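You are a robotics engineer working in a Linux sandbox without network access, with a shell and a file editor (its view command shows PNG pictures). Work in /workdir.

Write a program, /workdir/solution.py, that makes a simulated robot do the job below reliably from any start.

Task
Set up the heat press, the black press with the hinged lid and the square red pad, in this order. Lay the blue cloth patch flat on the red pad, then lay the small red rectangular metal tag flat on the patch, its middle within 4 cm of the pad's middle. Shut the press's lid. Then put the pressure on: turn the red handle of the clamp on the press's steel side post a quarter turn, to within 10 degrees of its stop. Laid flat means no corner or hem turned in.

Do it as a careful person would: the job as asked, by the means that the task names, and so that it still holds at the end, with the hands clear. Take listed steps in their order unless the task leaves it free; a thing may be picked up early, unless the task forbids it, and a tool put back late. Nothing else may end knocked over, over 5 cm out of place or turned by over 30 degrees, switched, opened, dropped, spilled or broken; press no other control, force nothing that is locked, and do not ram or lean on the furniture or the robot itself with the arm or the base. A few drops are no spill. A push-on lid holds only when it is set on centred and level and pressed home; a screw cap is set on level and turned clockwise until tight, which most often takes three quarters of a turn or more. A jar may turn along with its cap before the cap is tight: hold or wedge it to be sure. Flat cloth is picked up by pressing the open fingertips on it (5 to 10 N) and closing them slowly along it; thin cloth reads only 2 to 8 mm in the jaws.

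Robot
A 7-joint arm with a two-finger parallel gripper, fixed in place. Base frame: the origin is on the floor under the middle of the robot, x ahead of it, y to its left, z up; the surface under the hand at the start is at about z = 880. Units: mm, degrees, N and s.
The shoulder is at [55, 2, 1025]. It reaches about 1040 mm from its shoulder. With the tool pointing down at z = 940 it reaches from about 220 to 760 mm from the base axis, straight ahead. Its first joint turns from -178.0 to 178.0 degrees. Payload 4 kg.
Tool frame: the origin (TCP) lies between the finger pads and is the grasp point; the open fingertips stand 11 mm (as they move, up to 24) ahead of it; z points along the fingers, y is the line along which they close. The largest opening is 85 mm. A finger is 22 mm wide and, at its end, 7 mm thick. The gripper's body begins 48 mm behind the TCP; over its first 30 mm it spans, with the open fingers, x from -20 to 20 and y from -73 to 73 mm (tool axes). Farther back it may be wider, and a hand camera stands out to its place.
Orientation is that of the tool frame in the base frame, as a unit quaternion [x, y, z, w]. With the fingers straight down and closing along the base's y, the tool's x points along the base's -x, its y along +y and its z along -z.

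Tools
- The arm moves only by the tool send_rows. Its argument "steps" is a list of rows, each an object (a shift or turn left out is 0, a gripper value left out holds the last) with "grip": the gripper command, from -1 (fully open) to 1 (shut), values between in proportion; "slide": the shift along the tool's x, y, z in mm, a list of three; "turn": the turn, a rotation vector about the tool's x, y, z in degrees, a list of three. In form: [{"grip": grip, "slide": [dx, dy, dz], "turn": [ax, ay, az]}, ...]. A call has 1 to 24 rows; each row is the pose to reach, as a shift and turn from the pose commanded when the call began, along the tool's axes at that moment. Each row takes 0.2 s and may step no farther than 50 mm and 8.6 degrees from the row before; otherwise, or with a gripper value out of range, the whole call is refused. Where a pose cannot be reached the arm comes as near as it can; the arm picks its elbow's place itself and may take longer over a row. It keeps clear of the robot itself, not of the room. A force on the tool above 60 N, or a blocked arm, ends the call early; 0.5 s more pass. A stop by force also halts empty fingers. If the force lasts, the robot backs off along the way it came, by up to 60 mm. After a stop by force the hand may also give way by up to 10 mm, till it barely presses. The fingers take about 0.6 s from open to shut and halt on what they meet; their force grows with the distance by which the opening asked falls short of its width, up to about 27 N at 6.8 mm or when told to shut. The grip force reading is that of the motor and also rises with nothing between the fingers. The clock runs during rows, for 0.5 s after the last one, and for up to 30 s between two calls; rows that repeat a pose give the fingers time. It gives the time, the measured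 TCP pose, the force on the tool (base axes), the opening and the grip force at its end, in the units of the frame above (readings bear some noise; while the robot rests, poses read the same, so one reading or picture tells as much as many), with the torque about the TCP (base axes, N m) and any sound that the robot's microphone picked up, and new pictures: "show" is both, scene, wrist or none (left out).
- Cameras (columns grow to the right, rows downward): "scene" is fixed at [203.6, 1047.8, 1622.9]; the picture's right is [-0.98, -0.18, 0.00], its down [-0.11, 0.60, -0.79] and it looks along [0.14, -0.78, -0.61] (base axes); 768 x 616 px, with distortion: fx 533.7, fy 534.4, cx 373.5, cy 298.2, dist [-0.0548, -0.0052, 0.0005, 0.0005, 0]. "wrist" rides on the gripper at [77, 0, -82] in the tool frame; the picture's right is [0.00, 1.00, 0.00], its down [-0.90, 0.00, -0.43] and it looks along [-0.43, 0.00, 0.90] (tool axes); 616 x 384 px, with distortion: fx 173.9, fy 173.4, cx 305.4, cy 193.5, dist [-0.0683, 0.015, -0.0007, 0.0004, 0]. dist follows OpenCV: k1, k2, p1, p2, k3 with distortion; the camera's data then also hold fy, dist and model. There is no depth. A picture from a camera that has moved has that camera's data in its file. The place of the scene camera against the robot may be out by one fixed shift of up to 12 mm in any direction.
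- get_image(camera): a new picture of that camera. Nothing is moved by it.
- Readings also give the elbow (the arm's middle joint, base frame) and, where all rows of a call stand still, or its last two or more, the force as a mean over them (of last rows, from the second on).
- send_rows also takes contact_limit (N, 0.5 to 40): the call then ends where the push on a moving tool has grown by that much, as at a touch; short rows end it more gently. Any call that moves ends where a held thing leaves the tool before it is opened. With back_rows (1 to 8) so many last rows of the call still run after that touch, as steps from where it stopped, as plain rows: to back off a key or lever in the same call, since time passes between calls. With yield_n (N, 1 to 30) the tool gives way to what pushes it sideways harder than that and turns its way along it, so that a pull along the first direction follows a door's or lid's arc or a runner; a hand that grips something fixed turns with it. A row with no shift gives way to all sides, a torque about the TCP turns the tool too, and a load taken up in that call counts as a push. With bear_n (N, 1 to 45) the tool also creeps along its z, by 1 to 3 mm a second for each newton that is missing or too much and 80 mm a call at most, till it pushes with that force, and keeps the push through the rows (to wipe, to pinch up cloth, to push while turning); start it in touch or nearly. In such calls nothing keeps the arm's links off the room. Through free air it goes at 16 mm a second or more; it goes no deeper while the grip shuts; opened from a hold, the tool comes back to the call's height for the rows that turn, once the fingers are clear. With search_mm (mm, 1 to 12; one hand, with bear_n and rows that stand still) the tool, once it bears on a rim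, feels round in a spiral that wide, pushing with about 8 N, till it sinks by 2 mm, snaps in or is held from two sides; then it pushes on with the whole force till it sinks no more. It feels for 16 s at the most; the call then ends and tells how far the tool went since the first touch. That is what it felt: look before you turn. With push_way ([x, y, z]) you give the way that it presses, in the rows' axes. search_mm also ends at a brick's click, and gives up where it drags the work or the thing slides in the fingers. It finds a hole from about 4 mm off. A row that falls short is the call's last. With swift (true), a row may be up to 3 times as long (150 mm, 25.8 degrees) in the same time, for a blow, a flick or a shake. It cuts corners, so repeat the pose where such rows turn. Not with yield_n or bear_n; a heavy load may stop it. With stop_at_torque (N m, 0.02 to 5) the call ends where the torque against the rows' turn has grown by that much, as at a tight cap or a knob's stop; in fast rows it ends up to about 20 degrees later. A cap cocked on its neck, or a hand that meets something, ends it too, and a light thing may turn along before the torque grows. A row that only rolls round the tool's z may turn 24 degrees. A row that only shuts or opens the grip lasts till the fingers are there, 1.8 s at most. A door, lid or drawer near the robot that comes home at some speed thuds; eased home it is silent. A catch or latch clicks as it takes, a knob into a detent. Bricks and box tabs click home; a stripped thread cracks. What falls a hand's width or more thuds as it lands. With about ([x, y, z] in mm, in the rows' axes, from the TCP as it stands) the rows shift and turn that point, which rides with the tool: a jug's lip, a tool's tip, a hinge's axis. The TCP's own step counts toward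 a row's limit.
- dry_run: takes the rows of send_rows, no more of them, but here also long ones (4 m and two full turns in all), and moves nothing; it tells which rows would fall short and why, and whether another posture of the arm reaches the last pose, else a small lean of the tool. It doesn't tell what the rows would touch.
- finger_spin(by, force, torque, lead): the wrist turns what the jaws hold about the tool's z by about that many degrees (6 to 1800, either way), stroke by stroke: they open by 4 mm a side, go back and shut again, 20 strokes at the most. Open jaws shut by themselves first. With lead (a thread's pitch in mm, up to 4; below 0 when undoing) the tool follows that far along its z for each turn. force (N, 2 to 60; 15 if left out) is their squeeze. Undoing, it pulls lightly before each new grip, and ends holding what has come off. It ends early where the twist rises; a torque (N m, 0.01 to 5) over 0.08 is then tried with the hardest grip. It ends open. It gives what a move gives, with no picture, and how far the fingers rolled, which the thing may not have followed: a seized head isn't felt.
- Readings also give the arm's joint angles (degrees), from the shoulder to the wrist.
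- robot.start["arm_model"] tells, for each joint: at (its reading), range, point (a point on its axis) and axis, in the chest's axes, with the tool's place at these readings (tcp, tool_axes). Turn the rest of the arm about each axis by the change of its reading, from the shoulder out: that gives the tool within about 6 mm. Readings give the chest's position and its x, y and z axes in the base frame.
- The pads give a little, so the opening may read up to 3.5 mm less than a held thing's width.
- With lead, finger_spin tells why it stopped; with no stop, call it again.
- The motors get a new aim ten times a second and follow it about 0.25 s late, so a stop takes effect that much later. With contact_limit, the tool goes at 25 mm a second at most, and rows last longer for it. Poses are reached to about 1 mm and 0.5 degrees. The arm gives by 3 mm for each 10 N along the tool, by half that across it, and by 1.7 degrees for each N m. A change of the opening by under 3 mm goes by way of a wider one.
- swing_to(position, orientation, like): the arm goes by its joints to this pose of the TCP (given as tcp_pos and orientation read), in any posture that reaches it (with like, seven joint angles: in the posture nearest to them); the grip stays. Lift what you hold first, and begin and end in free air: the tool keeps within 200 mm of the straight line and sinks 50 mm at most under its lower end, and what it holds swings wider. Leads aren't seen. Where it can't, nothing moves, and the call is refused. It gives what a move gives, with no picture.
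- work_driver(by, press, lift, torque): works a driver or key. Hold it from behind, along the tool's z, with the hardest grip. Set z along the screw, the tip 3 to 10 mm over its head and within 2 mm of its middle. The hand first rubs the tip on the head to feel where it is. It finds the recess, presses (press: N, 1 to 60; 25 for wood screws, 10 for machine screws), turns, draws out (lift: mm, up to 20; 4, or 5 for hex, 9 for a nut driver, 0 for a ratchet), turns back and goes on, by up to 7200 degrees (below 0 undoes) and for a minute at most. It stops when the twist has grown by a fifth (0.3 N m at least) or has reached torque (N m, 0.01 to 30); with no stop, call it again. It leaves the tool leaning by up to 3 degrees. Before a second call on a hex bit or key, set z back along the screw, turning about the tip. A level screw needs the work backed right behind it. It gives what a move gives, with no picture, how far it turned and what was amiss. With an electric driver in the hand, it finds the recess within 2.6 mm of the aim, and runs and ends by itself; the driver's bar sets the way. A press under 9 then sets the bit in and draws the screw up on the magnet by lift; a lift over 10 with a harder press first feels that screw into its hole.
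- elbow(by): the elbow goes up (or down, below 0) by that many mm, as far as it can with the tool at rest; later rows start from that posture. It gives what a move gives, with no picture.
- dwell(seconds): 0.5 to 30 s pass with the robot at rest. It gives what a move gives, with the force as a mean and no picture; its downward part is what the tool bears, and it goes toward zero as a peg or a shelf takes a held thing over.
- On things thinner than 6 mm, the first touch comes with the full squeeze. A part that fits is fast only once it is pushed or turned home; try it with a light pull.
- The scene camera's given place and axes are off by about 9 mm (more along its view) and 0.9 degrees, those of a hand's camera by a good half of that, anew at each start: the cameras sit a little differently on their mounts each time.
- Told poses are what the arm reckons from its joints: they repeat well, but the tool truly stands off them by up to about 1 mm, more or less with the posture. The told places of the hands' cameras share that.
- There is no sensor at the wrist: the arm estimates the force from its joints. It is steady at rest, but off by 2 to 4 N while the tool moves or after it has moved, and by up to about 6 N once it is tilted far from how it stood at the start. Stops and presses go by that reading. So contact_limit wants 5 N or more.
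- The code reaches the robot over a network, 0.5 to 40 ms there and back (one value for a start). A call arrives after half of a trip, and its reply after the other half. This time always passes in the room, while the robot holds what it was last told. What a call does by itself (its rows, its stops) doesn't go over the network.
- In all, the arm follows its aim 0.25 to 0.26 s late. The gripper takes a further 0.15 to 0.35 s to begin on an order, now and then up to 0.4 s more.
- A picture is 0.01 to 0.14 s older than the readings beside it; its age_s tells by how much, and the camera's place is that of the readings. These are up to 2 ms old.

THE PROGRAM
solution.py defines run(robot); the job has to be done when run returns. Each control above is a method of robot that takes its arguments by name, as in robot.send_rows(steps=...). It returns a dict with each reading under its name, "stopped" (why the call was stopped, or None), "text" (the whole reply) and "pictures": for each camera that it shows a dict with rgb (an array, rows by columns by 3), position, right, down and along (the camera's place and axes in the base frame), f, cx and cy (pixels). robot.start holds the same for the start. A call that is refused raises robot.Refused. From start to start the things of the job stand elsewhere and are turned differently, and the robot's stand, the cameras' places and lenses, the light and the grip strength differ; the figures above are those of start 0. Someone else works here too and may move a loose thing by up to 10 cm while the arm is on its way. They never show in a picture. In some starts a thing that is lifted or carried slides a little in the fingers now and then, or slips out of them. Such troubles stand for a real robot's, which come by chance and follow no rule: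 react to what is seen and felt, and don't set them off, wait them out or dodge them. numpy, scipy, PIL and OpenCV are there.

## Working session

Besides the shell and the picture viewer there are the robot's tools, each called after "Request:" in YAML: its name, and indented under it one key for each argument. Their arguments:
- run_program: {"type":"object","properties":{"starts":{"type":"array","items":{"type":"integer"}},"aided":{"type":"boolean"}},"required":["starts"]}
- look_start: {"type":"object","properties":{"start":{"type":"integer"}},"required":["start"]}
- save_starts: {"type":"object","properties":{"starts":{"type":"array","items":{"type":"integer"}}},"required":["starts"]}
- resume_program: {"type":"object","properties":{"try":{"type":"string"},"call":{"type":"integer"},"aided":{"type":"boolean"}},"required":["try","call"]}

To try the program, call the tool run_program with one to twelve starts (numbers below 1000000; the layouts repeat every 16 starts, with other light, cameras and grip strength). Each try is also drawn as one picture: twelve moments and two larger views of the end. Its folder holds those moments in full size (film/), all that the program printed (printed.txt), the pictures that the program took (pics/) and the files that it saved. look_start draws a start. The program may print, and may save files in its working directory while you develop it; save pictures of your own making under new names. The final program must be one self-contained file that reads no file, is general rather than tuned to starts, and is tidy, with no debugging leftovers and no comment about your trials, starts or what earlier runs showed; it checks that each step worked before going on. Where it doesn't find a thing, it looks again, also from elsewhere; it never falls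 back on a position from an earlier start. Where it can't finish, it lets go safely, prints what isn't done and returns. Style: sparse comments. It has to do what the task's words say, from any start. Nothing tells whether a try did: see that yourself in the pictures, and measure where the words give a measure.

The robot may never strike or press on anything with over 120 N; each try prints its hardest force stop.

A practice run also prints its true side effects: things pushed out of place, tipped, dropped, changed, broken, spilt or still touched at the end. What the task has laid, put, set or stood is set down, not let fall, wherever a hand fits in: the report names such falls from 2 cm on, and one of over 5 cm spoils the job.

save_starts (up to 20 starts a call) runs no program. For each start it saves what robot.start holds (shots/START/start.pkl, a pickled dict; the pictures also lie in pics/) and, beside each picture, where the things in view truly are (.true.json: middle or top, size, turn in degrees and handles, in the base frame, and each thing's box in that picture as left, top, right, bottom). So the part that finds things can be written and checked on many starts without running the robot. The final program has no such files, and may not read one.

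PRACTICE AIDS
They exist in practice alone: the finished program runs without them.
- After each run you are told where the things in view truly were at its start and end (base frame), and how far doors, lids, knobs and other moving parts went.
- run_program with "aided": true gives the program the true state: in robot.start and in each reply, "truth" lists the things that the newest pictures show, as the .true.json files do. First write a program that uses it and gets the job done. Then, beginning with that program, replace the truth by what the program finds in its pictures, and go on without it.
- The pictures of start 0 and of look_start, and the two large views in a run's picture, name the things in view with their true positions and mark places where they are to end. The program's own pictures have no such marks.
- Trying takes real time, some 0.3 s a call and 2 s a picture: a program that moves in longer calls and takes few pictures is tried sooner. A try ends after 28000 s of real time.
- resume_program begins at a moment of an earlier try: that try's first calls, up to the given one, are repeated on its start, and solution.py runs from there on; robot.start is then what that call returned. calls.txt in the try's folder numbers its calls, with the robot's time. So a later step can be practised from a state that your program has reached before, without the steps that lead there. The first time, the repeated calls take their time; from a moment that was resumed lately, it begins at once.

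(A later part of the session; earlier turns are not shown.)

```bash
cd /workdir && wc -l solution.py src/*.py && cat src/a_head.py src/b_vision.py
```

```text
  1025 solution.py
    97 src/a_head.py
   281 src/b_vision.py
   189 src/c_motion.py
   477 src/d_job.py
    51 src/z_dev.py
  2120 total
"""Sets up the heat press: patch on the pad, tag on the patch, lid shut, clamp on.

Plans are made in the press frame: origin in the middle of the pad's top, u towards the hinge,
v to the left, z up. A hand pose is [u, v, z, heading, lean_u, lean_v]: the heading is the side
on which the hand's camera stands out, the lean how far the fingers point off the vertical.
"""
from collections import namedtuple
from itertools import chain, product

import cv2
import numpy as np
from scipy import ndimage
from scipy.optimize import least_squares
from scipy.spatial.transform import Rotation

UP = np.array([0.0, 0.0, 1.0])

# The press and the tag (mm, degrees).
PAD_HALF, PAD_THICK, BENCH = 100.0, 8.0, -72.0
HINGE, LID_OPEN = np.array([143.0, 0.0, 23.0]), 70.0
BAR, BAR_THICK = np.array([-287.8, 0.0, 4.5]), 16.0
POST, GRIP_RADIUS, GRIP_THICK = np.array([-55.0, -116.0, 63.0]), 75.0, 18.0
BODY_BOXES = [((-120, -113, BENCH), (165, 113, -10)), ((-100, -100, -10), (100, 100, 0)),
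              ((110, -80, -10), (160, 80, 40)), ((-67, -128, -10), (-43, -104, 103))]
LID_BOXES = [((-248, -104, -22), (-15, 104, 25)), ((-298, -64, -6), (-248, 64, 15))]
CLAMP_BOXES = [((-50, -8, -21), (0, 8, 9)), ((-10, -102, -10), (10, 0, 10))]
TAG_LENGTH, TAG_WIDTH, TAG_THICK = 60.0, 30.0, 2.0

# The arm, and the hand as spheres (x, y, z, radius) in the tool frame.
UPPER_ARM, FOREARM, WRIST, JAWS = 420.8, 314.4, 310.0, 85.0
HAND = np.array([(0, 0, -70, 38), (0, 0, -105, 42), (0, 0, -145, 42), (0, 0, -185, 42),
                 (0, 0, -225, 42), (0, 0, -265, 44), (0, 0, -WRIST, 54), (-38, 0, -112, 26),
                 (55, 0, -105, 20), (86, 0, -106, 26), (56, 24, -160, 28), (56, -24, -160, 28)], float)
CLEAR_ROWS = 0.56


class Unfinished(Exception):
    """A step could not be done."""


def turn(axis, degrees):
    return Rotation.from_euler(axis, degrees, degrees=True).as_matrix()


def way(degrees):
    return np.array([np.cos(np.radians(degrees)), np.sin(np.radians(degrees))])


def bearing(vector):
    vector = np.asarray(vector)
    return np.degrees(np.arctan2(vector[..., 1], vector[..., 0]))


def wrap(degrees, period=360.0):
    return (degrees + period / 2) % period - period / 2


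def length(vectors):
    return np.linalg.norm(vectors, axis=-1)


def pose(point, heading, lean=(0.0, 0.0)):
    return np.array([*point, heading, *lean], float)


def shifted(start, offset):
    return start + np.array([*offset, 0.0, 0.0, 0.0])


def tool_axes(poses):
    lean = np.stack([poses[..., 5], -poses[..., 4], 0 * poses[..., 4]], -1)
    heading = poses[..., 3, None] * UP
    rotation = Rotation.from_rotvec(lean, degrees=True) * Rotation.from_rotvec(heading, degrees=True)
    return rotation.as_matrix() * [1, -1, -1]


def tip_length(opening):
    return np.interp(opening, [30, 45, 60, 70, 85], [23.5, 22, 19, 16, 11])


def grid(middle, half, z, step):
    """Points of a level square; the first index runs along u, the second along v."""
    ticks = np.arange(-half, half + step / 2, step)
    return np.stack(np.meshgrid(middle[0] + ticks, middle[1] + ticks, [z], indexing='ij'), -1)[:, :, 0]


class Frame:
    def __init__(self, origin, yaw):
        self.origin, self.yaw, self.axes = np.array(origin, float), yaw, turn('z', yaw)

    def to_base(self, points):
        return np.asarray(points) @ self.axes.T + self.origin

    def from_base(self, points):
        return (np.asarray(points) - self.origin) @ self.axes


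# Seeing

class View:
    """A picture with its camera. `mount` corrects the camera's place and turn, in its own axes."""

    def __init__(self, picture, on_hand, mount=np.zeros(6)):
        self.rgb = cv2.GaussianBlur(np.asarray(picture['rgb'], np.float32), (0, 0), 0.6)
        self.on_hand, self.mount = on_hand, mount
        self.told_place = np.array(picture['position'], float)
        self.told_axes = np.array([picture['right'], picture['down'], picture['along']], float)
        self.focal = np.array([picture['f'], picture.get('fy', picture['f'])])
        self.centre = np.array([picture['cx'], picture['cy']])
        self.dist = np.array(picture.get('dist', np.zeros(5)), float)

    def camera(self, mount=None):
        mount = self.mount if mount is None else mount
        axes = Rotation.from_rotvec(mount[3:], degrees=True).as_matrix() @ self.told_axes
        return self.told_place + mount[:3] @ self.told_axes, axes

    def slopes(self, points):
        place, axes = self.camera()
        local = (points - place) @ axes.T
        return local[..., :2] / np.maximum(local[..., 2:], 1e-3)

    def sample(self, points):
        """Colours at a 2-D array of base-frame points, and which of them lie in the clear picture."""
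        slopes = self.slopes(points)
        height, width = self.rgb.shape[:2]
        seen = length(slopes) < 1.25 * length(self.centre / self.focal)
        x, y = np.moveaxis(slopes * seen[..., None], -1, 0)
        k1, k2, p1, p2, k3 = self.dist
        r = x * x + y * y
        scale = 1 + r * (k1 + r * (k2 + r * k3))
        column = self.focal[0] * (x * scale + 2 * p1 * x * y + p2 * (r + 2 * x * x)) + self.centre[0]
        row = self.focal[1] * (y * scale + p1 * (r + 2 * y * y) + 2 * p2 * x * y) + self.centre[1]
        seen &= (column > 1) & (column < width - 2) & (row > 1) & (row < height - 2)
        rgb = cv2.remap(self.rgb, column.astype(np.float32), row.astype(np.float32), cv2.INTER_LINEAR)
        rgb *= seen[..., None]
        if self.on_hand:
            seen &= (row < CLEAR_ROWS * height) | is_coloured(rgb)
        return rgb, seen


def redness(rgb):
    return rgb[..., 0] - 2 * rgb[..., 1] + rgb[..., 2]


def warmth(rgb):
    return rgb[..., 0] - rgb[..., 2]


def is_red(rgb):
    return redness(rgb) > 44


def is_blue(rgb):
    return (warmth(rgb) < -35) & (redness(rgb) > -25) & (rgb[..., 2] > 85)


def is_wood(rgb):
    return (warmth(rgb) > 27) & (rgb[..., 0] > 100) & (np.abs(redness(rgb) - 10) < 30)


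def is_coloured(rgb):
    return is_red(rgb) | is_blue(rgb) | is_wood(rgb)


def clamp_grip(angle, radius=GRIP_RADIUS):
    return POST + np.multiply.outer(radius, [*way(-90 - angle), 0.0])


def clamp_shows(views, frame, angle, slack):
    """The best share of the clamp's handle that shows red at that angle, give or take `slack` mm."""
    line = clamp_grip(angle, np.linspace(56, 92, 10))
    points = frame.to_base(grid((0, 0), slack, 0, 3.0).reshape(-1, 1, 3) + line)
    return [is_red(view.sample(points)[0]).mean(1).max() for view in views]


def spot_press(views, pad_z):
    """A rough press frame from the red square and the red handle beside it, or None."""
    step, points = 6.0, grid((0, 0), 1002, pad_z, 6.0)
    offsets = grid((0, 0), 180, 0, step)
    red = [np.float32(is_red(view.sample(points)[0])) for view in views]
    best = (0.0, None, None)
    for yaw in range(0, 90, 3):
        size = np.abs(offsets @ turn('z', yaw)).max(-1)
        inside, ring = size < PAD_HALF, (size > PAD_HALF + 8) & (size < PAD_HALF + 28)
        kernel = np.float32(inside / inside.sum() - ring / ring.sum())
        fits = np.array([cv2.filter2D(mask, -1, kernel) for mask in red]).clip(0)
        score = np.sqrt((fits ** 2).sum(0)) * (length(points[..., :2]) < 950)
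        at = np.unravel_index(score.argmax(), score.shape)
        best = max(best, (score[at], points[at], yaw), key=lambda entry: entry[0])
    score, middle, yaw = best
    print('coarse score', round(score, 2))  #D
    if score < 0.6:
        return None
    frames = [Frame(middle, wrap(yaw + quarter)) for quarter in (0, 90, 180, 270)]
    print([(round(f.yaw), np.round(clamp_shows(views, f, 0, 24), 1).tolist()) for f in frames])  #D
    return max(frames, key=lambda frame: max(clamp_shows(views, frame, 0, 24))
               + 2 * np.cos(np.radians(frame.yaw - bearing(middle))))


def pad_edges(view, frame, span):
    """Camera slopes of points on the pad's outline, with their outward normals and heights."""
    across = np.arange(-span, span + 0.1, 0.5)
    along = np.linspace(-1, 1, 15) * (PAD_HALF - 6 - span / 2)
    eye = frame.from_base(view.camera()[0])
    found = []
    for side in (0, 90, 180, 270):
        normal, tangent = np.array([*way(side), 0]), np.array([*way(side + 90), 0])
        z = -PAD_THICK if eye @ normal > PAD_HALF else 0.0
        points = frame.to_base(along[:, None, None] * tangent + (PAD_HALF + across)[:, None] * normal + z * UP)
        rgb, seen = view.sample(points)
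        for line, colours, valid in zip(points, rgb, seen):
            level = redness(colours)
            if not is_red(colours[:4]).all():
                continue
            off = np.flatnonzero(level < 0.4 * level[:4].mean())
            if len(off) and 4 < off[0] < len(across) - 5 and valid[:off[0] + 5].all():
                half = level[max(off[0] - 8, 0)] / 2
                edge = np.flatnonzero(level[:off[0] + 5] > half)[-1]
                found.append((*view.slopes(line[edge:edge + 2].mean(0)), *normal[:2], z))
    return np.array(found).reshape(-1, 5)


def fit_press(views, frame):
    """Fits the press frame and the hand camera's mount to the pad's outline. None if it fits badly."""
    guess = np.array([*frame.origin, frame.yaw, *views[0].mount])
    fit = guess.copy()

    def misfit(values, edges):
        trial, errors = Frame(values[:3], values[3]), []
        for view, edge in zip(views, edges):
            place, axes = view.camera(values[4:])
            eye = trial.from_base(place)
            rays = np.column_stack([edge[:, :2], np.ones(len(edge))]) @ axes @ trial.axes
            hits = eye + rays * ((edge[:, 4] - eye[2]) / rays[:, 2])[:, None]
            errors.append((hits[:, :2] * edge[:, 2:4]).sum(1) - PAD_HALF)
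        return np.concatenate(errors)

    def cost(values, edges, scale):
        errors = misfit(values, edges) / scale
        prior = np.array([(values[2] - guess[2]) / 2, *values[4:7] / 4, *values[7:] / 0.4])
        return np.concatenate([np.sign(errors) * np.sqrt(np.log1p(errors ** 2)), prior])

    for span, scale in ((40, 5.0), (18, 2.0), (9, 1.0)):
        edges = [pad_edges(view, frame, span) for view in views]
        if sum(map(len, edges)) < 60:
            return None
        fit = least_squares(cost, fit, args=(edges, scale)).x
        frame = Frame(fit[:3], fit[3])
        for view in views:
            view.mount = fit[4:]
        print('fit', fit.round(2), [len(e) for e in edges], np.percentile(np.abs(misfit(fit, edges)), [50, 75, 90]).round(2))  #D
    return frame if np.median(np.abs(misfit(fit, edges))) < 1.2 else None


Patch = namedtuple('Patch', 'middle yaw outline area diagonals z')
Tag = namedtuple('Tag', 'middle yaw outline z')


def outlines(mask, points):
    """The outlines (in mm) of a mask's blobs."""
    mask = cv2.morphologyEx(np.uint8(mask), cv2.MORPH_OPEN, np.ones((3, 3)))
    contours, _ = cv2.findContours(mask, cv2.RETR_EXTERNAL, cv2.CHAIN_APPROX_NONE)
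    return [np.float32(points[c[:, 0, 1], c[:, 0, 0], :2]) for c in contours if len(c) > 20]


def middle_of(outline):
    moments = cv2.moments(outline)
    return np.array([moments['m10'], moments['m01']]) / max(moments['m00'], 1e-6)


def corners_of(outline):
    """The largest four-cornered figure within an outline."""
    corners = cv2.boxPoints(cv2.minAreaRect(outline))
    for index in range(12):
        side = corners[(index + 1) % 4] - corners[(index - 1) % 4]
        outward = np.array([side[1], -side[0]])
        outward *= np.sign(outward @ (corners[index % 4] - corners.mean(0)))
        corners[index % 4] = outline[np.argmax(outline @ outward)]
    return corners


def over_press(points, margin=0.0):
    low, high = np.array(BODY_BOXES[0])[:, :2]
    return ((points[..., :2] > low - margin) & (points[..., :2] < high + margin)).all(-1)


def see_patch(view, frame, middle, half, z, step=0.5):
    """The largest blue blob of a cloth's size that lies at height z, or None."""
    points = grid(middle, half, z + 2.5, step)
    rgb, _ = view.sample(frame.to_base(points))
    blue = is_blue(rgb)
    if blue.any():
        cloth = np.median(rgb[blue], axis=0)
        rim = ndimage.binary_dilation(blue, iterations=int(6 / step) + 1)
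        around = np.median(rgb[rim & ~blue], axis=0)
        blue = rim & (warmth(rgb) < (warmth(cloth) + max(warmth(around), 0)) / 2)
    blobs = [blob for blob in outlines(blue, points) if 1200 < cv2.contourArea(blob) < 16000]
    if not blobs:
        return None
    outline = max(blobs, key=cv2.contourArea)
    corners = corners_of(outline)
    return Patch(middle_of(outline), cv2.minAreaRect(outline)[2], outline, cv2.contourArea(outline),
                 np.sort(length(corners[:2] - corners[2:])), z)


def spot_tags(view, frame):
    """The middles of red blobs on the bench that might be the tag, the likeliest first."""
    points, found = grid((0, 0), 800, BENCH + TAG_THICK, 2.0), []
    rgb, _ = view.sample(frame.to_base(points))
    for outline in outlines(is_red(rgb), points):
        middle, size, _ = cv2.minAreaRect(outline)
        error = np.abs(np.sort(size) - (TAG_WIDTH, TAG_LENGTH)).max()
        around = rgb[length(points[..., :2] - middle) < 45]
        if error < 16 and (is_wood(around) | (around.min(-1) > 150)).mean() > 0.3:
            found.append((error, middle))
    return [np.array(middle) for _, middle in sorted(found)]


def tag_fit(rgb, step):
    """How well a tag along the first axis fits at each point: red inside, with an edge all along each side."""
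    ends, flanks, strip = np.round(np.array([TAG_LENGTH, TAG_WIDTH, 5]) / 2 / step).astype(int)
    fit = np.float32(ndimage.uniform_filter(np.float32(is_red(rgb)), (2 * ends - 3, 2 * flanks - 3)) > 0.93)
    smooth = cv2.blur(rgb, (2 * strip - 1, 2 * strip - 1))
    for axis, offset, width in ((0, ends, flanks), (1, flanks, ends)):
        contrast = length(np.roll(smooth, strip, axis) - np.roll(smooth, -strip, axis))
        strength, share = (ndimage.uniform_filter1d(np.float32(values), int(1.6 * width) | 1, axis=1 - axis)
                           for values in (np.sqrt(contrast), contrast > 15))
        side = strength * (share > 0.85)
        fit *= np.roll(side, offset, axis) * np.roll(side, -offset, axis)
    return np.sqrt(fit)


def see_tag(view, frame, middle, reach, z):
    """The tag, if it lies at height z within reach of a point, else None."""
    yaw = 0.0
    for reach, step, turns in ((reach, 1.25, range(0, 180, 5)), (4, 0.5, range(-4, 5))):
        offsets, fits = grid((0, 0), reach + 36, 0, step), []
        for angle in yaw + np.array(turns):
            points = offsets @ turn('z', angle).T + (*middle, z + TAG_THICK)
            fit = tag_fit(view.sample(frame.to_base(points))[0], step) * (np.abs(offsets) <= reach).all(-1)
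            at = np.unravel_index(fit.argmax(), fit.shape)
            fits.append((fit[at], angle, points[at][:2]))
        score, yaw, middle = max(fits, key=lambda entry: entry[0])
        print('  tagfit', round(score), yaw, middle.round(1))  #D
        if score < 24:
            return None
    return Tag(middle, yaw, cv2.boxPoints((tuple(middle), (TAG_LENGTH, TAG_WIDTH), float(yaw))), z)


def still_there(view, frame, thing, has_colour):
    spots = thing.middle + np.multiply.outer(np.linspace(0.2, 0.7, 6), thing.outline - thing.middle)
    rgb, seen = view.sample(frame.to_base(np.insert(spots, 2, thing.z + 2, axis=-1)))
    print('  still', has_colour(rgb).sum(), seen.sum(), seen.size)  #D
    return has_colour(rgb).sum() > 0.8 * seen.sum()


def clutter_round(view, frame, thing):
    """Points round a thing, a millimetre apart, and at which of them something else lies on the bench."""
    points = grid(thing.middle, 110, thing.z, 1.0)
    rgb, seen = view.sample(frame.to_base(points))
    hull = np.int32(cv2.convexHull(thing.outline) - points[0, 0, :2] + 0.5)[..., ::-1]
    own = ndimage.binary_dilation(cv2.fillConvexPoly(np.zeros(seen.shape), hull.copy(), 1), iterations=4)
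    return points, ndimage.binary_opening(seen & ~is_wood(rgb) & ~own, iterations=2) & (thing.z == BENCH)


def see_clamp(view, frame):
    """How far the clamp's handle is turned, from a picture taken above it, or None."""
    angles = np.arange(-25.0, 116.0)
    points = np.array([clamp_grip(angle, np.linspace(58, 92, 12)) for angle in angles])
    red = is_red(view.sample(frame.to_base(points))[0]).mean(1) > 0.8
    return np.median(angles[red]) if 6 < red.sum() < 25 else None


def pad_shows(view, frame):
    rgb, _ = view.sample(frame.to_base(grid((0, 0), PAD_HALF - 15, 0, 4.0)))
    return (is_red(rgb) | is_blue(rgb)).mean() > 0.08
```

```bash
cd /workdir && cat src/c_motion.py && cat dev/build.py
```

```text
# Moving

TIP_SLACK = 14.0
GATES = [(-180, 0)] + [(u, side * v) for u, v in ((-180, 90), (-165, 160), (-110, 180), (-50, 180)) for side in (1, -1)]


def box_distance(points, boxes):
    low, high = np.moveaxis(np.array(boxes, float), 1, 0)
    beyond = np.maximum(low - points[..., None, :], points[..., None, :] - high)
    return (length(beyond.clip(0)) + beyond.max(-1).clip(None, 0)).min(-1)


class Room:
    """What the arm keeps clear of. Beside the press, ground not seen to be bare counts as a tall machine."""
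    STEP, TALL = 6.0, BENCH + 370

    def __init__(self, shoulder):
        self.shoulder, self.lid, self.clamp = shoulder, LID_OPEN, 0.0
        self.ground = grid((0, 0), 900, BENCH, self.STEP)
        self.bare = (self.ground[..., 0] < -110) | over_press(self.ground, 45)
        self.to_machines = ndimage.distance_transform_edt(self.bare) * self.STEP

    def learn(self, view, frame):
        rgb, _ = view.sample(frame.to_base(self.ground))
        wood = is_wood(rgb)
        near = length(self.ground[..., :2] - frame.from_base(view.camera()[0])[:2]) < 450
        if (wood & near).any():
            wood &= warmth(rgb) > 0.55 * np.median(warmth(rgb)[wood & near])
        self.bare |= ndimage.binary_opening((wood | is_red(rgb) | is_blue(rgb)) & near, iterations=2)
        machines = ndimage.binary_opening(~self.bare, iterations=2)
        self.to_machines = ndimage.distance_transform_edt(~machines) * self.STEP

    def arm_shape(self, poses):
        """Tool axes, wrist and (raised) elbow, and how far the poses are within the arm's limits."""
        axes = tool_axes(poses)
        wrist = poses[:, :3] - WRIST * axes[:, :, 2]
        reach = length(wrist - self.shoulder)[:, None]
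        out = (wrist - self.shoulder) / reach
        up = UP - out * out[:, 2:]
        along = np.minimum((UPPER_ARM ** 2 - FOREARM ** 2 + reach ** 2) / (2 * reach), UPPER_ARM)
        elbow = self.shoulder + out * along + up / length(up)[:, None] * np.sqrt(UPPER_ARM ** 2 - along ** 2)
        forearm = np.einsum('ni,nij->nj', wrist - elbow, axes)
        bend = np.degrees(np.arctan2(length(forearm[:, :2]), forearm[:, 2]))
        spare = np.min([724 - reach[:, 0], reach[:, 0] - 280, 4 * (112 - bend), 4 * (bend - 12),
                        4 * (160 - np.abs(bearing(forearm)))], axis=0)
        return axes, wrist, elbow, spare

    def gaps(self, poses, opening, load=()):
        """For each pose the least gap between arm and room, and the room left within the arm's limits."""
        axes, wrist, elbow, spare = self.arm_shape(poses)
        half = opening / 2
        jaws = [(0, side * y, z, radius) for side in (-1, 1)
                for y, z, radius in ((half + 2, 8, 12), (half + 8, -18, 15), (half / 2 + 30, -50, 22))]
        spheres = np.vstack([HAND, jaws, *load])
        points = poses[:, None, :3] + np.einsum('nij,sj->nsi', axes, spheres[:, :3])
        forearm = wrist[:, None] + (elbow - wrist)[:, None] * np.linspace(0.15, 1, 7)[:, None]
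        points, radii = np.hstack([points, forearm]), np.append(spheres[:, 3], [48] * 7)
        cells = np.round((points[..., :2] - self.ground[0, 0, :2]) / self.STEP).astype(int)
        cells = cells.clip(0, len(self.ground) - 1)
        machines = np.hypot(self.to_machines[cells[..., 0], cells[..., 1]], (points[..., 2] - self.TALL).clip(0))
        lifted = points + np.append(spheres[:, 2] > -30, [False] * 7)[:, None] * TIP_SLACK * UP
        distance = np.min([machines, box_distance(lifted, BODY_BOXES), lifted[..., 2] - BENCH,
                           box_distance((points - HINGE) @ turn('y', self.lid), LID_BOXES),
                           box_distance((points - POST) @ turn('z', -self.clamp), CLAMP_BOXES)], axis=0)
        return (distance - radii).min(1), spare

    def allows(self, poses, opening):
        gap, spare = self.gaps(np.array(poses), opening)
        return gap.min() > 2 and spare.min() > -5

    def risk(self, poses, opening, load=()):
        gap, spare = self.gaps(np.atleast_2d(poses), opening, load)
        return ((36 - gap).clip(0) / 12) ** 2 + (-gap).clip(0) + (spare < 0) * (60 - spare)


class Arm:
    def __init__(self, robot, frame):
        self.robot, self.frame, self.reading = robot, frame, robot.start
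        self.shoulder = np.array(robot.start['chest position']) + np.array(
            robot.start['arm_model']['point'][1]) @ np.array(robot.start['chest axes'])
        self.room, self.load, self.trail = None, (), None

    @property
    def opening(self):
        return self.reading['opening']

    @property
    def twisted(self):
        return abs(self.reading['joint angles'][2]) > 65

    @property
    def axes(self):
        return self.frame.axes.T @ Rotation.from_quat(self.reading['orientation']).as_matrix()

    @property
    def pose(self):
        axes = self.axes
        lean = way(bearing(axes[:, 2])) * np.degrees(np.arccos(np.clip(-axes[2, 2], -1, 1)))
        upright = Rotation.from_rotvec([-lean[1], lean[0], 0], degrees=True).apply(axes[:, 0])
        return self.unwound(pose(self.frame.from_base(self.reading['tcp_pos']), bearing(upright), lean))

    def unwound(self, goal):
        """The same pose with its heading counted so that the camera never swings past the robot's side."""
        outward = bearing(goal[:3] - WRIST * tool_axes(goal)[:, 2] - self.frame.from_base(self.shoulder))
        return pose(goal[:3], outward + wrap(goal[3] - outward), goal[4:])

    @staticmethod
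    def grip(opening):
        return {} if opening is None else {'grip': float(np.clip(1 - 2 * opening / JAWS, -1, 1))}

    def send(self, poses, opening=None, contact_limit=None):
        """Runs one row for each pose. Tells whether the arm went through without a stop."""
        options = {'contact_limit': contact_limit} if contact_limit else {}
        for first in range(0, len(poses), 24):
            here, axes = self.pose[:3], self.axes
            rows = [{'slide': ((goal[:3] - here) @ axes).tolist(),
                     'turn': Rotation.from_matrix(axes.T @ tool_axes(goal)).as_rotvec(degrees=True).tolist(),
                     **self.grip(opening)} for goal in poses[first:first + 24]]
            self.reading = self.robot.send_rows(steps=rows, **options)
            if self.reading['stopped']:
                return False
        return True

    def jaws(self, *openings, **options):
        self.reading = self.robot.send_rows(steps=[self.grip(opening) for opening in openings], **options)

    @staticmethod
    def between(stations, step):
        poses = [stations[0]]
        for start, goal in zip(stations, stations[1:]):
            change = goal - start
            count = int(np.ceil(max(length(change[:3]) / step, (abs(change[3]) + length(change[4:])) / 7.5) - 0.01))
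            poses += [start + change * (index + 1) / count for index in range(count)]
        return np.array(poses[1:] or [stations[-1]])

    def line(self, *goals, step=25.0, contact_limit=None):
        return self.send(self.between([self.pose, *map(self.unwound, goals)], step), contact_limit=contact_limit)

    def route(self, start, goal, opening, low):
        """Stations of the safest short way. A low way changes height only beside the press."""
        def price(stations):
            poses = self.between(stations, 25)
            height = poses[:, 2] - np.where(over_press(poses), 0, BENCH)
            return (0.25 + self.room.risk(poses, opening, self.load) + low * (height - 60).clip(0) / 15).sum()

        top, routes = max(start[2], goal[2]), [[start, goal]]
        for height, front in product((top, top + 45, top + 110), (np.inf, -130, -190, -250)):
            raised = [pose((*end[:2], height), end[3], end[4:]) for end in (start, goal)]
            ahead = [pose((min(end[0], front), *end[1:3]), end[3], end[4:]) for end in raised]
            routes += [[start, *ahead, goal], [start, raised[0], *ahead, raised[1], goal]]
        for gate, hand in product(GATES if low else (), (start, (start + goal) / 2, goal)):
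            routes.append([start, *(pose((*gate, end[2]), hand[3], hand[4:]) for end in (start, goal)), goal])
        return min(routes, key=price)

    def travel(self, goal, opening=None, step=36.0, low=False):
        """Goes to a pose round the obstacles, feeling its way where the room is tight."""
        width = max(self.opening, opening or 0)
        poses = self.between(self.route(self.pose, self.unwound(goal), width, low), step)
        self.trail = np.vstack([self.pose, poses])
        tight = self.room.gaps(poses, width, self.load)[0] < 10
        print('travel', goal.round(), len(poses), 'gap,spare', [round(x.min()) for x in self.room.gaps(poses, width, self.load)])  #D
        if low: print('  stations', [s.round().astype(int).tolist() for s in self.route(self.pose, self.unwound(goal), width, low)])  #D
        cuts = np.flatnonzero(np.diff(tight)) + 1
        for part, careful in zip(np.split(poses, cuts), np.split(tight, cuts)):
            if not self.send(part, opening, 14 if careful[0] else None):
                return False
        return length(self.pose[:3] - goal[:3]) < 15

    def retrace(self):
        """Goes a step back along the way last travelled."""
        self.line(self.trail[max(length(self.trail - self.pose).argmin() - 1, 0)], step=10)

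    def touch_down(self, goal, force=5.0):
        """Sinks gently to a pose. Tells whether something was felt on the way."""
        return not self.line(goal, step=2.0, contact_limit=force)

    def rise(self, height):
        return self.line(shifted(self.pose, height * UP), step=15)

    def swing(self, goal):
        """Takes the posture with the elbow up, which leaves the wrist free to turn either way."""
        place = self.frame.to_base(goal[:3])
        outward = float(bearing(place - self.shoulder))
        self.reading = self.robot.swing_to(
            position=place.tolist(),
            orientation=Rotation.from_matrix(self.frame.axes @ tool_axes(goal)).as_quat().tolist(),
            like=[outward, 0, 0, 90, 0, 90, float(wrap(goal[3] + self.frame.yaw - outward))])


import sys,re
parts=[open(f'/workdir/src/{n}.py').read() for n in ('a_head','b_vision','c_motion','d_job')]
s=''.join(parts)
if sys.argv[1]=='final': s=''.join(l for l in s.splitlines(True) if not l.rstrip().endswith('#D'))
else:
    s+=open('/workdir/src/z_dev.py').read()
    for extra in sys.argv[2:]: s+=open(extra).read()
compile(s,'solution.py','exec'); open('/workdir/solution.py','w').write(s); print(len(s.splitlines()),'lines')
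```

```bash
cd /workdir && cat src/d_job.py
```

```text
# The job

Grasp = namedtuple('Grasp', 'pose opening span lean offset')

HOME = pose((-200, -55, 200), 90)
SURVEY = [pose((-135, -55, 150), 90, (10, 0)), pose((-135, 0, 115), 0, (28, 0)), pose((-135, 55, 150), -90, (10, 0))]
OVER_PAD = pose((-50, -52, 80), 90, (15, 0))
PAT = pose((-24, 0, 25), 90, (12, 0))
OVER_LID = pose((-150, -52, 140), 90, (15, 0))
PINCH, HEM = 30.0, 7.0
PATCH_THICK, ON_PAD, SET_DOWN = 5.0, 2.0, 2.5
SHUT_TIP = np.array([0.0, 0.0, 24.0])


def tip_at(point, heading, lean, tip):
    """The pose that puts a point of the hand (tool frame) at a point of the room."""
    goal = pose(point, heading, lean)
    return shifted(goal, -tool_axes(goal) @ tip)


def backed(goal, distance):
    return shifted(goal, -distance * tool_axes(goal)[:, 2])


def unrolling(spot=(0.0, 0.0, 0.0), heading=90.0):
    """Poses that hang the patch over a spot and draw it backwards while sinking, so that it unrolls."""
    ahead = way(heading - 90)
    return np.array([tip_at(spot + np.append(along * ahead, z), heading, lean * ahead, SHUT_TIP)
                     for along, z, lean in ((-18, 100, 25), (24, 65, 30), (6, 40, 20), (-19, 19, 4))])


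def tag_spot(patch):
    """Where the tag goes: near the middles of both patch and pad."""
    return np.append(patch.middle * (1 - 6 / max(length(patch.middle), 6)), PATCH_THICK + SET_DOWN)


def lid_pose(angle):
    return backed(pose(HINGE + turn('y', angle) @ BAR, 90, (20 + 25 * angle / LID_OPEN, 0)), 3)


def clamp_pose(angle):
    return pose(clamp_grip(angle) + 6 * UP, 90 - angle)


class Job:
    def __init__(self, robot):
        self.robot, self.mount = robot, np.zeros(6)
        self.arm = Arm(robot, Frame((0, 0, robot.start['tcp_pos'][2] - 249 - BENCH), 0.0))
        self.views = [View(picture, name == 'wrist') for name, picture in robot.start['pictures'].items()]
        self.flat_patch, self.lays, self.missed = None, 0, []

    @property
    def frame(self):
        return self.arm.frame

    @property
    def room(self):
        return self.arm.room

    def look(self, camera='wrist'):
        picture = self.robot.get_image(camera=camera)['pictures'][camera]
        view = View(picture, True, self.mount) if camera == 'wrist' else View(picture, False)
        if view.on_hand and self.room:
            self.room.learn(view, self.frame)
        self.views.append(view)
        return view

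    def go(self, goal, opening=None):
        """Travels with an empty hand; after a touch it backs off and tries again."""
        for _ in range(3):
            if self.arm.twisted:
                self.arm.travel(HOME)
                self.arm.swing(HOME)
            if self.arm.travel(goal, opening):
                return
            self.arm.retrace()
        raise Unfinished('the way was blocked')

    def look_from(self, goal, opening=None):
        self.go(goal, opening)
        return self.look()

    def look_at(self, point, z, height=150.0):
        """A picture from above a point, from the safest pose near at hand that has it in view."""
        here, choices = self.arm.pose, []
        for heading, back, aside, lean in product(range(0, 360, 30), (35, 85), (0, 50, 100), (0, 15, 30)):
            place = point - back * way(heading) - (aside, 0)
            outward = way(bearing(place - self.room.shoulder[:2]))
            goal = self.arm.unwound(pose((*place, z + height), heading, lean * outward))
            u, v, depth = (np.append(point, z) - goal[:3]) @ tool_axes(goal) - (77, 0, -82)
            if -0.42 < u / depth < 0.15:
                choices.append((goal, abs(goal[3] - here[3]) / 60 + abs(v) / 40 + lean / 30))
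        goals, prices = map(np.array, zip(*choices))
        return self.look_from(goals[np.argmin(prices + self.room.risk(goals, self.arm.opening))])

    def sweep(self):
        """Pictures of the pad and of the bench on both sides of the press."""
        yield self.look('scene')
        yield self.look_from(SURVEY[0])
        for v in (120, 260, 400, -60, -200, -340):
            goal = pose((-210, v, 170), 90 * np.sign(v), (0, 20 * v / 400))
            if self.room.risk(goal, self.arm.opening)[0] < 10:
                yield self.look_from(goal)
        yield from map(self.look_from, SURVEY[1:])

    def find_press(self):
        arm, pad_z = self.arm, self.frame.origin[2]
        frame, start = spot_press(self.views, pad_z), arm.pose
        for side in (40, -40):
            if frame is None:
                place = 310 * way(bearing(start[:2]) + side)
                arm.line(pose((*place, start[2] + 80), start[3] + side), contact_limit=15)
                frame = spot_press([self.look(), self.look('scene')], pad_z)
        if frame is None:
            raise Unfinished('the press was not found')
        arm.frame = frame
        start = arm.pose
        if start[0] > -160:
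            arm.line(pose((HOME[0], start[1], HOME[2]), start[3], start[4:]))
        arm.swing(HOME)
        for shift in (0, -25, 25):
            arm.frame = spot_press([self.look()], pad_z) or arm.frame
            arm.room = Room(self.frame.from_base(arm.shoulder))
            views = [self.look_from(shifted(goal, (-abs(shift), shift, 0))) for goal in SURVEY[::-1]]
            frame = fit_press(views, self.frame)
            if frame and max(clamp_shows(views, frame, 0, 6)) > 0.7:
                break
        else:
            raise Unfinished('the press could not be measured')
        arm.frame, self.mount = frame, views[0].mount
        arm.room = Room(frame.from_base(arm.shoulder))
        for view in self.views:
            if view.on_hand:
                view.mount = self.mount
                arm.room.learn(view, frame)
        check_frame(self)  #D

    def stroke(self, goal, pull):
        """Presses lightly with the shut fingertips and draws them along."""
        arm = self.arm
        self.go(shifted(goal, 75 * UP), 0)
        if arm.line(shifted(goal, 12 * UP), contact_limit=12) and arm.touch_down(shifted(goal, -12 * UP), 6):
            arm.line(shifted(arm.pose, -1.5 * UP), shifted(arm.pose, pull - 1.5 * UP), step=5, contact_limit=18)
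        arm.rise(25)

    def drag(self, thing, view):
        """Draws a thing out of a tight place, towards the patch's first place."""
        points, clutter = clutter_round(view, self.frame, thing)
        distance, directions = (60, range(0, 360, 20)) if thing.z == BENCH else (30, [180])
        leans = [np.zeros(2)] + [lean * way(side) for lean, side in product((15, 30, 45), range(0, 360, 45))]
        hands = np.array([tip_at((*(thing.middle + lean / 5), thing.z + 2), heading, lean, SHUT_TIP)
                          for heading, lean in product(range(0, 360, 30), leans)])
        choices = []
        for direction in directions:
            axes = np.array([way(direction), way(direction + 90)]).T
            front, half = np.abs((thing.outline - thing.middle) @ axes).max(0)
            along, across = np.moveaxis((points[..., :2] - thing.middle) @ axes, -1, 0)
            swept = (along > 0) & (along < front + distance) & (np.abs(across) < half + 3)
            pull = np.append(distance * way(direction), 0)
            goals = shifted(hands, pull / distance * 0.6 * (front - 15))
            prices = (sum(self.room.risk(shifted(goals, offset), 0) for offset in (12 * UP, 75 * UP, pull + 12 * UP))
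                      + length(goals[:, 4:]) / 15 + (clutter & swept).sum() / 30
                      + length(thing.middle + pull[:2] - self.flat_patch.middle) / 10)
            choices.append((prices.min(), goals[prices.argmin()], pull))
        _, goal, pull = min(choices, key=lambda choice: choice[0])
        print('  drag', goal.round(), pull.round(), self.room.gaps(np.array([goal, shifted(goal, pull)]), 0))  #D
        if not self.room.allows([goal, shifted(goal, 75 * UP)], 0):
            raise Unfinished('a thing lies out of reach')
        self.stroke(goal, pull)

    # The patch

    def patch_on_bench(self):
        """Finds the patch on the bench and takes a close look at it."""
        for view in chain(self.views[::-1][:6], self.sweep()):
            rough = see_patch(view, self.frame, (0, 0), 700, BENCH, 2.0)
            for _ in range(2):
                if rough is not None:
                    patch = see_patch(self.look_at(rough.middle, BENCH, 110), self.frame, rough.middle, 190, BENCH)
                    if patch is not None and length(patch.middle - rough.middle) < 30:
                        return patch
                    rough = patch
        raise Unfinished('the blue patch was not found')

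    def lies_flat(self, patch):
        print('  patch', patch.middle.round(1), patch.area, patch.diagonals, 'ref', self.flat_patch.area, self.flat_patch.diagonals)  #D
        return (patch.area > 0.95 * self.flat_patch.area and (patch.diagonals > self.flat_patch.diagonals - 6).all()
                and length(patch.middle) < 38 and np.abs(patch.outline).max() < PAD_HALF - 2)

    def pinch_pose(self, patch, heading):
        """Fingertips on the cloth just inside an edge, closing square to it, near that heading. None if none is safe."""
        choices = []
        for inward in patch.yaw + np.arange(0, 360, 90):
            offsets = patch.outline - patch.middle
            depth = -(offsets[np.abs(offsets @ way(inward + 90)) < 11] @ way(inward)).min()
            place = patch.middle - (depth - HEM - PINCH / 2) * way(inward)
            goal = self.arm.unwound(pose((*place, patch.z + 3 + tip_length(PINCH)), inward + 90))
            above = [shifted(goal, 15 * UP), shifted(goal, 75 * UP)]
            if self.room.allows([goal, *above], PINCH):
                choices.append((self.room.risk(above, PINCH).sum() + abs(wrap(goal[3] - heading)) / 15, goal))
        return min(choices, key=lambda choice: choice[0])[1] if choices else None

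    def reach_patch(self, patch):
        """Brings the fingertips just over the cloth, following it if it is moved. None if it is lost."""
        view, goal = self.views[-1], self.pinch_pose(patch, 90)
        for _ in range(4):
            if goal is None:
                self.drag(patch, view)
                return None
            view = self.look_from(shifted(goal, 75 * UP), PINCH)
            patch = see_patch(view, self.frame, patch.middle, 150, patch.z)
            if patch is None:
                return None
            planned, goal = goal, self.pinch_pose(patch, goal[3])
            if goal is not None and length(goal[:3] - planned[:3]) < 6:
                self.arm.line(shifted(goal, 10 * UP), contact_limit=15 if over_press(goal, 70) else None)
                return goal if still_there(self.look(), self.frame, patch, is_blue) else None
        return None

    def pick_patch(self, patch):
        arm, goal = self.arm, self.reach_patch(patch)
        if goal is None or not arm.touch_down(shifted(goal, -12 * UP), 6):
            return False
        print('  touch', (arm.pose - goal).round(1))  #D
        arm.jaws(PINCH, PINCH, *np.linspace(PINCH, 0, 10), 0, 0, bear_n=7)
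        here = arm.pose
        lean = (25 * over_press(here), 0)
        arm.line(pose(here[:3] + (*(25 * way(here[3] - 90)), 90), here[3], lean), step=15)
        return arm.opening > 1.2

    def lay_patch(self, patch, path):
        arm = self.arm
        if self.pick_patch(patch):
            arm.load, self.lays = [(0, 0, 45, 30), (0, 0, 65, 30)], self.lays + 1
            laid = arm.travel(path[0], step=26) and arm.line(path[1]) and arm.line(*path[2:], step=5)
            if not laid and arm.opening > 1.2:
                self.lower_load()
        self.let_go(70)

    def mending_path(self):
        """Every other time the patch goes back to its first place, turned, so that the next pinch takes a new edge."""
        home, pinch = self.flat_patch.middle, self.pinch_pose(self.flat_patch, 90)
        if self.lays % 3 != 2 or pinch is None or see_tag(self.look_at(home, BENCH), self.frame, home, 85, BENCH):
            return unrolling()
        paths = [unrolling(np.append(home, BENCH), pinch[3] + angle) for angle in (90, -90, 180)]
        return min((path for path in paths if self.room.allows(path, 70)),
                   key=lambda path: self.room.risk(path, 70).sum(), default=unrolling())

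    # The tag

    def find_tag(self):
        """Finds the tag, on the bench or on the pad, and takes a close look at it."""
        for view in chain(self.views[::-1][:2], self.sweep()):
            for rough in spot_tags(view, self.frame)[:3]:
                if length(rough - self.room.shoulder[:2]) < 950 and not self.hides(view, rough):
                    close = self.look_at(rough, BENCH)
                    tag = see_tag(close, self.frame, rough, 130, BENCH)
                    if tag is not None:
                        return tag, close
            if over_press(self.frame.from_base(view.camera()[0]), 45):
                tag = see_tag(view, self.frame, (0, 0), 110, ON_PAD)
                if tag is not None:
                    return tag, view
        raise Unfinished('the red tag was not found')

    def hides(self, view, point):
        """Whether the press, whose pad, switch and handle are red too, is in the line of sight."""
        eye, point = self.frame.from_base(view.camera()[0]), np.append(point, BENCH)
        ray = point + np.linspace(0, 1, 200)[:, None] * (eye - point)
        return (box_distance(ray, BODY_BOXES).min() < 2
                or box_distance(ray - POST, CLAMP_BOXES).min() < (5 if view.on_hand else 30))

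    def setting_pose(self, grasp, spot):
        """The cheapest pose that sets the held tag down level at a spot, and its price."""
        goals = np.array([self.arm.unwound(tip_at(spot, heading, grasp.lean * way(heading), grasp.offset))
                          for heading in range(0, 360, 15)])
        prices = np.abs(goals[:, 3] - grasp.pose[3]) / 90
        for height in (15, 45):
            prices += self.room.risk(shifted(goals, height * UP), grasp.opening)
        return goals[prices.argmin()], prices.min()

    def plan_grasp(self, tag, view, spot):
        """The hand leans about its closing line, so that a corner of each finger reaches down beside the tag.

        None if no grasp is safe."""
        points, clutter = clutter_round(view, self.frame, tag)
        offsets, raised = points[..., :2] - tag.middle, is_blue(view.sample(self.frame.to_base(points))[0])
        choices = []
        for quarter, lean, side, gap in product(range(4), (14, 19, 24, 29, 35), (1, -1), (7, 4)):
            heading, span = tag.yaw + 90 * quarter, (TAG_WIDTH, TAG_LENGTH)[quarter % 2]
            misses = sum(length(tag.middle - old[:2]) < 45 and abs(wrap(heading - old[3], 180)) < 45 for old in self.missed)
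            for shift in (0,) if quarter % 2 else (0, -10, 10):
                corner = np.array([-8 * side, 0, tip_length(span)])
                place = np.append(tag.middle + shift * way(heading), tag.z + 1)
                goal = self.arm.unwound(tip_at(place, heading, lean * side * way(heading), corner))
                if misses > 2 or not self.room.allows([goal, backed(goal, 85)], span + 2 * gap):
                    continue
                along, across = (offsets @ way(heading) - shift) * side, offsets @ way(heading + 90)
                under = (along > -9) & (along < 21) & (np.abs(np.abs(across) - (span + gap + 11) / 2) < (gap + 11) / 2)
                uneven = abs(np.mean((raised * np.sign(across))[under & (along < 5)]))
                price = (self.room.risk([shifted(goal, 12 * UP), backed(goal, 85)], span + 2 * gap).sum()
                         + 8 * misses + 20 * uneven + (clutter & under).sum() / 6
                         + (lean / 14) ** 2 + quarter % 2 + abs(shift) / 8 + 4 / gap)
                offset = (np.append(tag.middle, tag.z + 1) - goal[:3]) @ tool_axes(goal)
                choices.append((price, Grasp(goal, span + 2 * gap, span, lean * side, offset)))
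        best = (np.inf, None)
        for price, grasp in sorted(choices, key=lambda choice: choice[0]):
            if price < best[0]:
                goal, setting = self.setting_pose(grasp, spot)
                if price + setting < best[0] and self.room.allows([goal, shifted(goal, 20 * UP)], grasp.opening):
                    best = (price + setting, grasp)
        price, grasp = best  #D
        if grasp is None: return None  #D
        print('  grasp', round(price, 1), round(self.setting_pose(grasp, spot)[1], 1), grasp.pose.round(), grasp.lean, grasp.opening, self.room.gaps(grasp.pose[None], grasp.opening))  #D
        return best[1]

    def reach_tag(self, tag, view, spot):
        """Brings the open fingers just over the tag, following it if it is moved. None if it is lost."""
        arm = self.arm
        for _ in range(4):
            grasp = self.plan_grasp(tag, view, spot)
            if grasp is None:
                self.missed = []
                self.drag(tag, view)
                return None
            view = self.look_from(backed(grasp.pose, 85), grasp.opening)
            planned, tag = tag, see_tag(view, self.frame, tag.middle, 115, tag.z)
            if tag is None:
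                return None
            check_tag(self, tag)  #D
            turned = wrap(tag.yaw - planned.yaw, 180)
            if length(tag.middle - planned.middle) < 6 and abs(turned) < 6:
                heading = grasp.pose[3] + turned
                goal = tip_at((*tag.middle, tag.z + 1), heading, grasp.lean * way(heading), grasp.offset)
                path = [backed(shifted(goal, 9 * UP), distance) for distance in (45, 15, 0)]
                tight = self.room.gaps(np.array(path), grasp.opening)[0].min() < 10
                if not arm.line(*path[1:], step=15, contact_limit=12 if tight else None):
                    self.missed.append(goal)
                    return None
                return grasp._replace(pose=goal) if still_there(self.look(), self.frame, tag, is_red) else None
        return None

    def pick_tag(self, tag, view, spot):
        arm, grasp = self.arm, self.reach_tag(tag, view, spot)
        if grasp is None:
            return None
        if arm.touch_down(shifted(grasp.pose, -12 * UP)):
            print('  touch', (arm.pose - grasp.pose).round(1))  #D
            if grasp.span == TAG_WIDTH and tag.z == BENCH:
                arm.rise(-1.5)
            arm.jaws(grasp.span + 2, grasp.span - 5, grasp.span - 12)
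            felt = (arm.pose[2] - grasp.pose[2]) * UP
            if self.holds(grasp.span) and arm.rise(32) and self.holds(grasp.span):
                return grasp._replace(offset=grasp.offset - felt @ tool_axes(grasp.pose))
        self.missed.append(grasp.pose)
        return None

    def holds(self, width):
        return abs(self.arm.opening - width + 1) < 4

    def move_tag(self, tag, view, spot):
        """Picks the tag up and sets it down at a spot. Tells whether it got as far as the press."""
        arm, grasp = self.arm, self.pick_tag(tag, view, spot)
        if grasp is not None:
            goal = self.setting_pose(grasp, spot)[0]
            arm.load = [(*(grasp.offset - (0, 0, 12)), 26)]
            if arm.travel(shifted(goal, 20 * UP), step=24, low=True) and arm.line(shifted(goal, 8 * UP), step=10):
                arm.touch_down(goal)
                print('  touch', (arm.pose - goal).round(1))  #D
            elif self.holds(grasp.span):
                self.lower_load()
        arrived = grasp is not None and over_press(arm.pose)
        self.let_go(min(max(arm.opening + 12, 42), 74))
        return arrived

    def fetch_tag(self, spot):
        for _ in range(12):
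            if self.move_tag(*self.find_tag(), spot):
                return
            self.arm.line(backed(self.arm.pose, 40), contact_limit=15)
            self.look()
        raise Unfinished('the red tag could not be picked up')

    @staticmethod
    def lies_on(tag, patch):
        hull = cv2.convexHull(patch.outline)
        return length(tag.middle) < 33 and all(cv2.pointPolygonTest(hull, tuple(c), True) > 2 for c in tag.outline)

    def load_pad(self):
        """Looks at the pad and mends whatever is amiss, until patch and tag lie right."""
        self.flat_patch, patted = self.patch_on_bench(), 0
        self.lay_patch(self.flat_patch, unrolling())
        for _ in range(30):
            view = self.look_from(OVER_PAD)
            patch, tag = see_patch(view, self.frame, (0, 0), 105, 0.0), see_tag(view, self.frame, (0, 0), 110, ON_PAD)
            flat = patch is not None and self.lies_flat(patch)
            if tag is None and flat:
                self.fetch_tag(tag_spot(patch))
            elif tag is None and patch is None:
                self.lay_patch(self.patch_on_bench(), unrolling())
            elif tag is None and patted < self.lays:
                self.stroke(PAT, np.zeros(3))
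                patted = self.lays
            elif tag is None:
                self.lay_patch(patch, self.mending_path())
            elif patch is not None and not self.lies_on(tag, patch):
                self.move_tag(tag, view, tag_spot(patch))
            elif flat:
                return
            else:
                self.move_tag(tag, view, np.append(self.flat_patch.middle, BENCH + SET_DOWN))
        raise Unfinished('they would not lie right')

    # The lid and the clamp

    def shut_lid(self):
        arm, room = self.arm, self.room
        for _ in range(3):
            self.go(backed(lid_pose(room.lid), 80), 42)
            if arm.line(lid_pose(room.lid), step=10, contact_limit=15):
                arm.jaws(0, 0)
            if self.holds(BAR_THICK):
                swing = np.arange(room.lid - 2, 7, -2)
                ease = np.arange(min(room.lid, 7), -1.6, -0.4)
                if arm.send([lid_pose(angle) for angle in swing]):
                    arm.send([lid_pose(angle) for angle in ease], contact_limit=9)
                bar = backed(arm.pose, -3)[:3] - HINGE
                room.lid = np.degrees(np.arctan2(bar[2], -bar[0]) - np.arctan2(BAR[2], -BAR[0]))
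                print('  lid', room.lid)  #D
            self.let_go(36)
            if room.lid < 3 and not pad_shows(self.look_from(OVER_LID), self.frame):
                return
        raise Unfinished('the lid would not shut')

    def turn_clamp(self):
        arm, room = self.arm, self.room
        for attempt in range(5):
            view = self.look_from(shifted(clamp_pose(room.clamp), (80 + 25 * (attempt % 2)) * UP), 45)
            angle = see_clamp(view, self.frame)
            print('  clamp', angle)  #D
            if angle is None:
                continue
            room.clamp = angle
            if angle > 85:
                return
            if arm.line(shifted(clamp_pose(angle), 55 * UP)) and arm.line(clamp_pose(angle), step=10, contact_limit=15):
                arm.jaws(0, 0)
            if self.holds(GRIP_THICK):
                arm.send([clamp_pose(step) for step in np.linspace(angle, 91, int((91 - angle) / 4) + 2)[1:]])
                room.clamp = 90 - arm.pose[3]
            self.let_go(45)
        raise Unfinished('the handle would not turn to its stop')

    def lower_load(self):
        here = self.arm.pose
        self.arm.line(shifted(here, (BENCH - here[2]) * UP), step=4, contact_limit=6)

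    def let_go(self, opening):
        self.arm.load, self.views = (), []
        self.arm.jaws(opening, opening, opening)
        self.arm.line(backed(self.arm.pose, 45), step=15, contact_limit=15)


def run(robot):
    job = Job(robot)
    steps = [('find the press', job.find_press), ('lay the patch and the tag', job.load_pad),
             ('shut the lid', job.shut_lid), ('turn the clamp', job.turn_clamp)]
    for index, (_, step) in enumerate(steps):
        try:
            step()
        except (Unfinished, robot.Refused) as reason:
            if job.arm.load:
                job.lower_load()
            job.let_go(max(job.arm.opening, 45))
            print(f'Not done: {"; ".join(name for name, _ in steps[index:])} ({reason}).')
            return
    print('The press is set up.')
```

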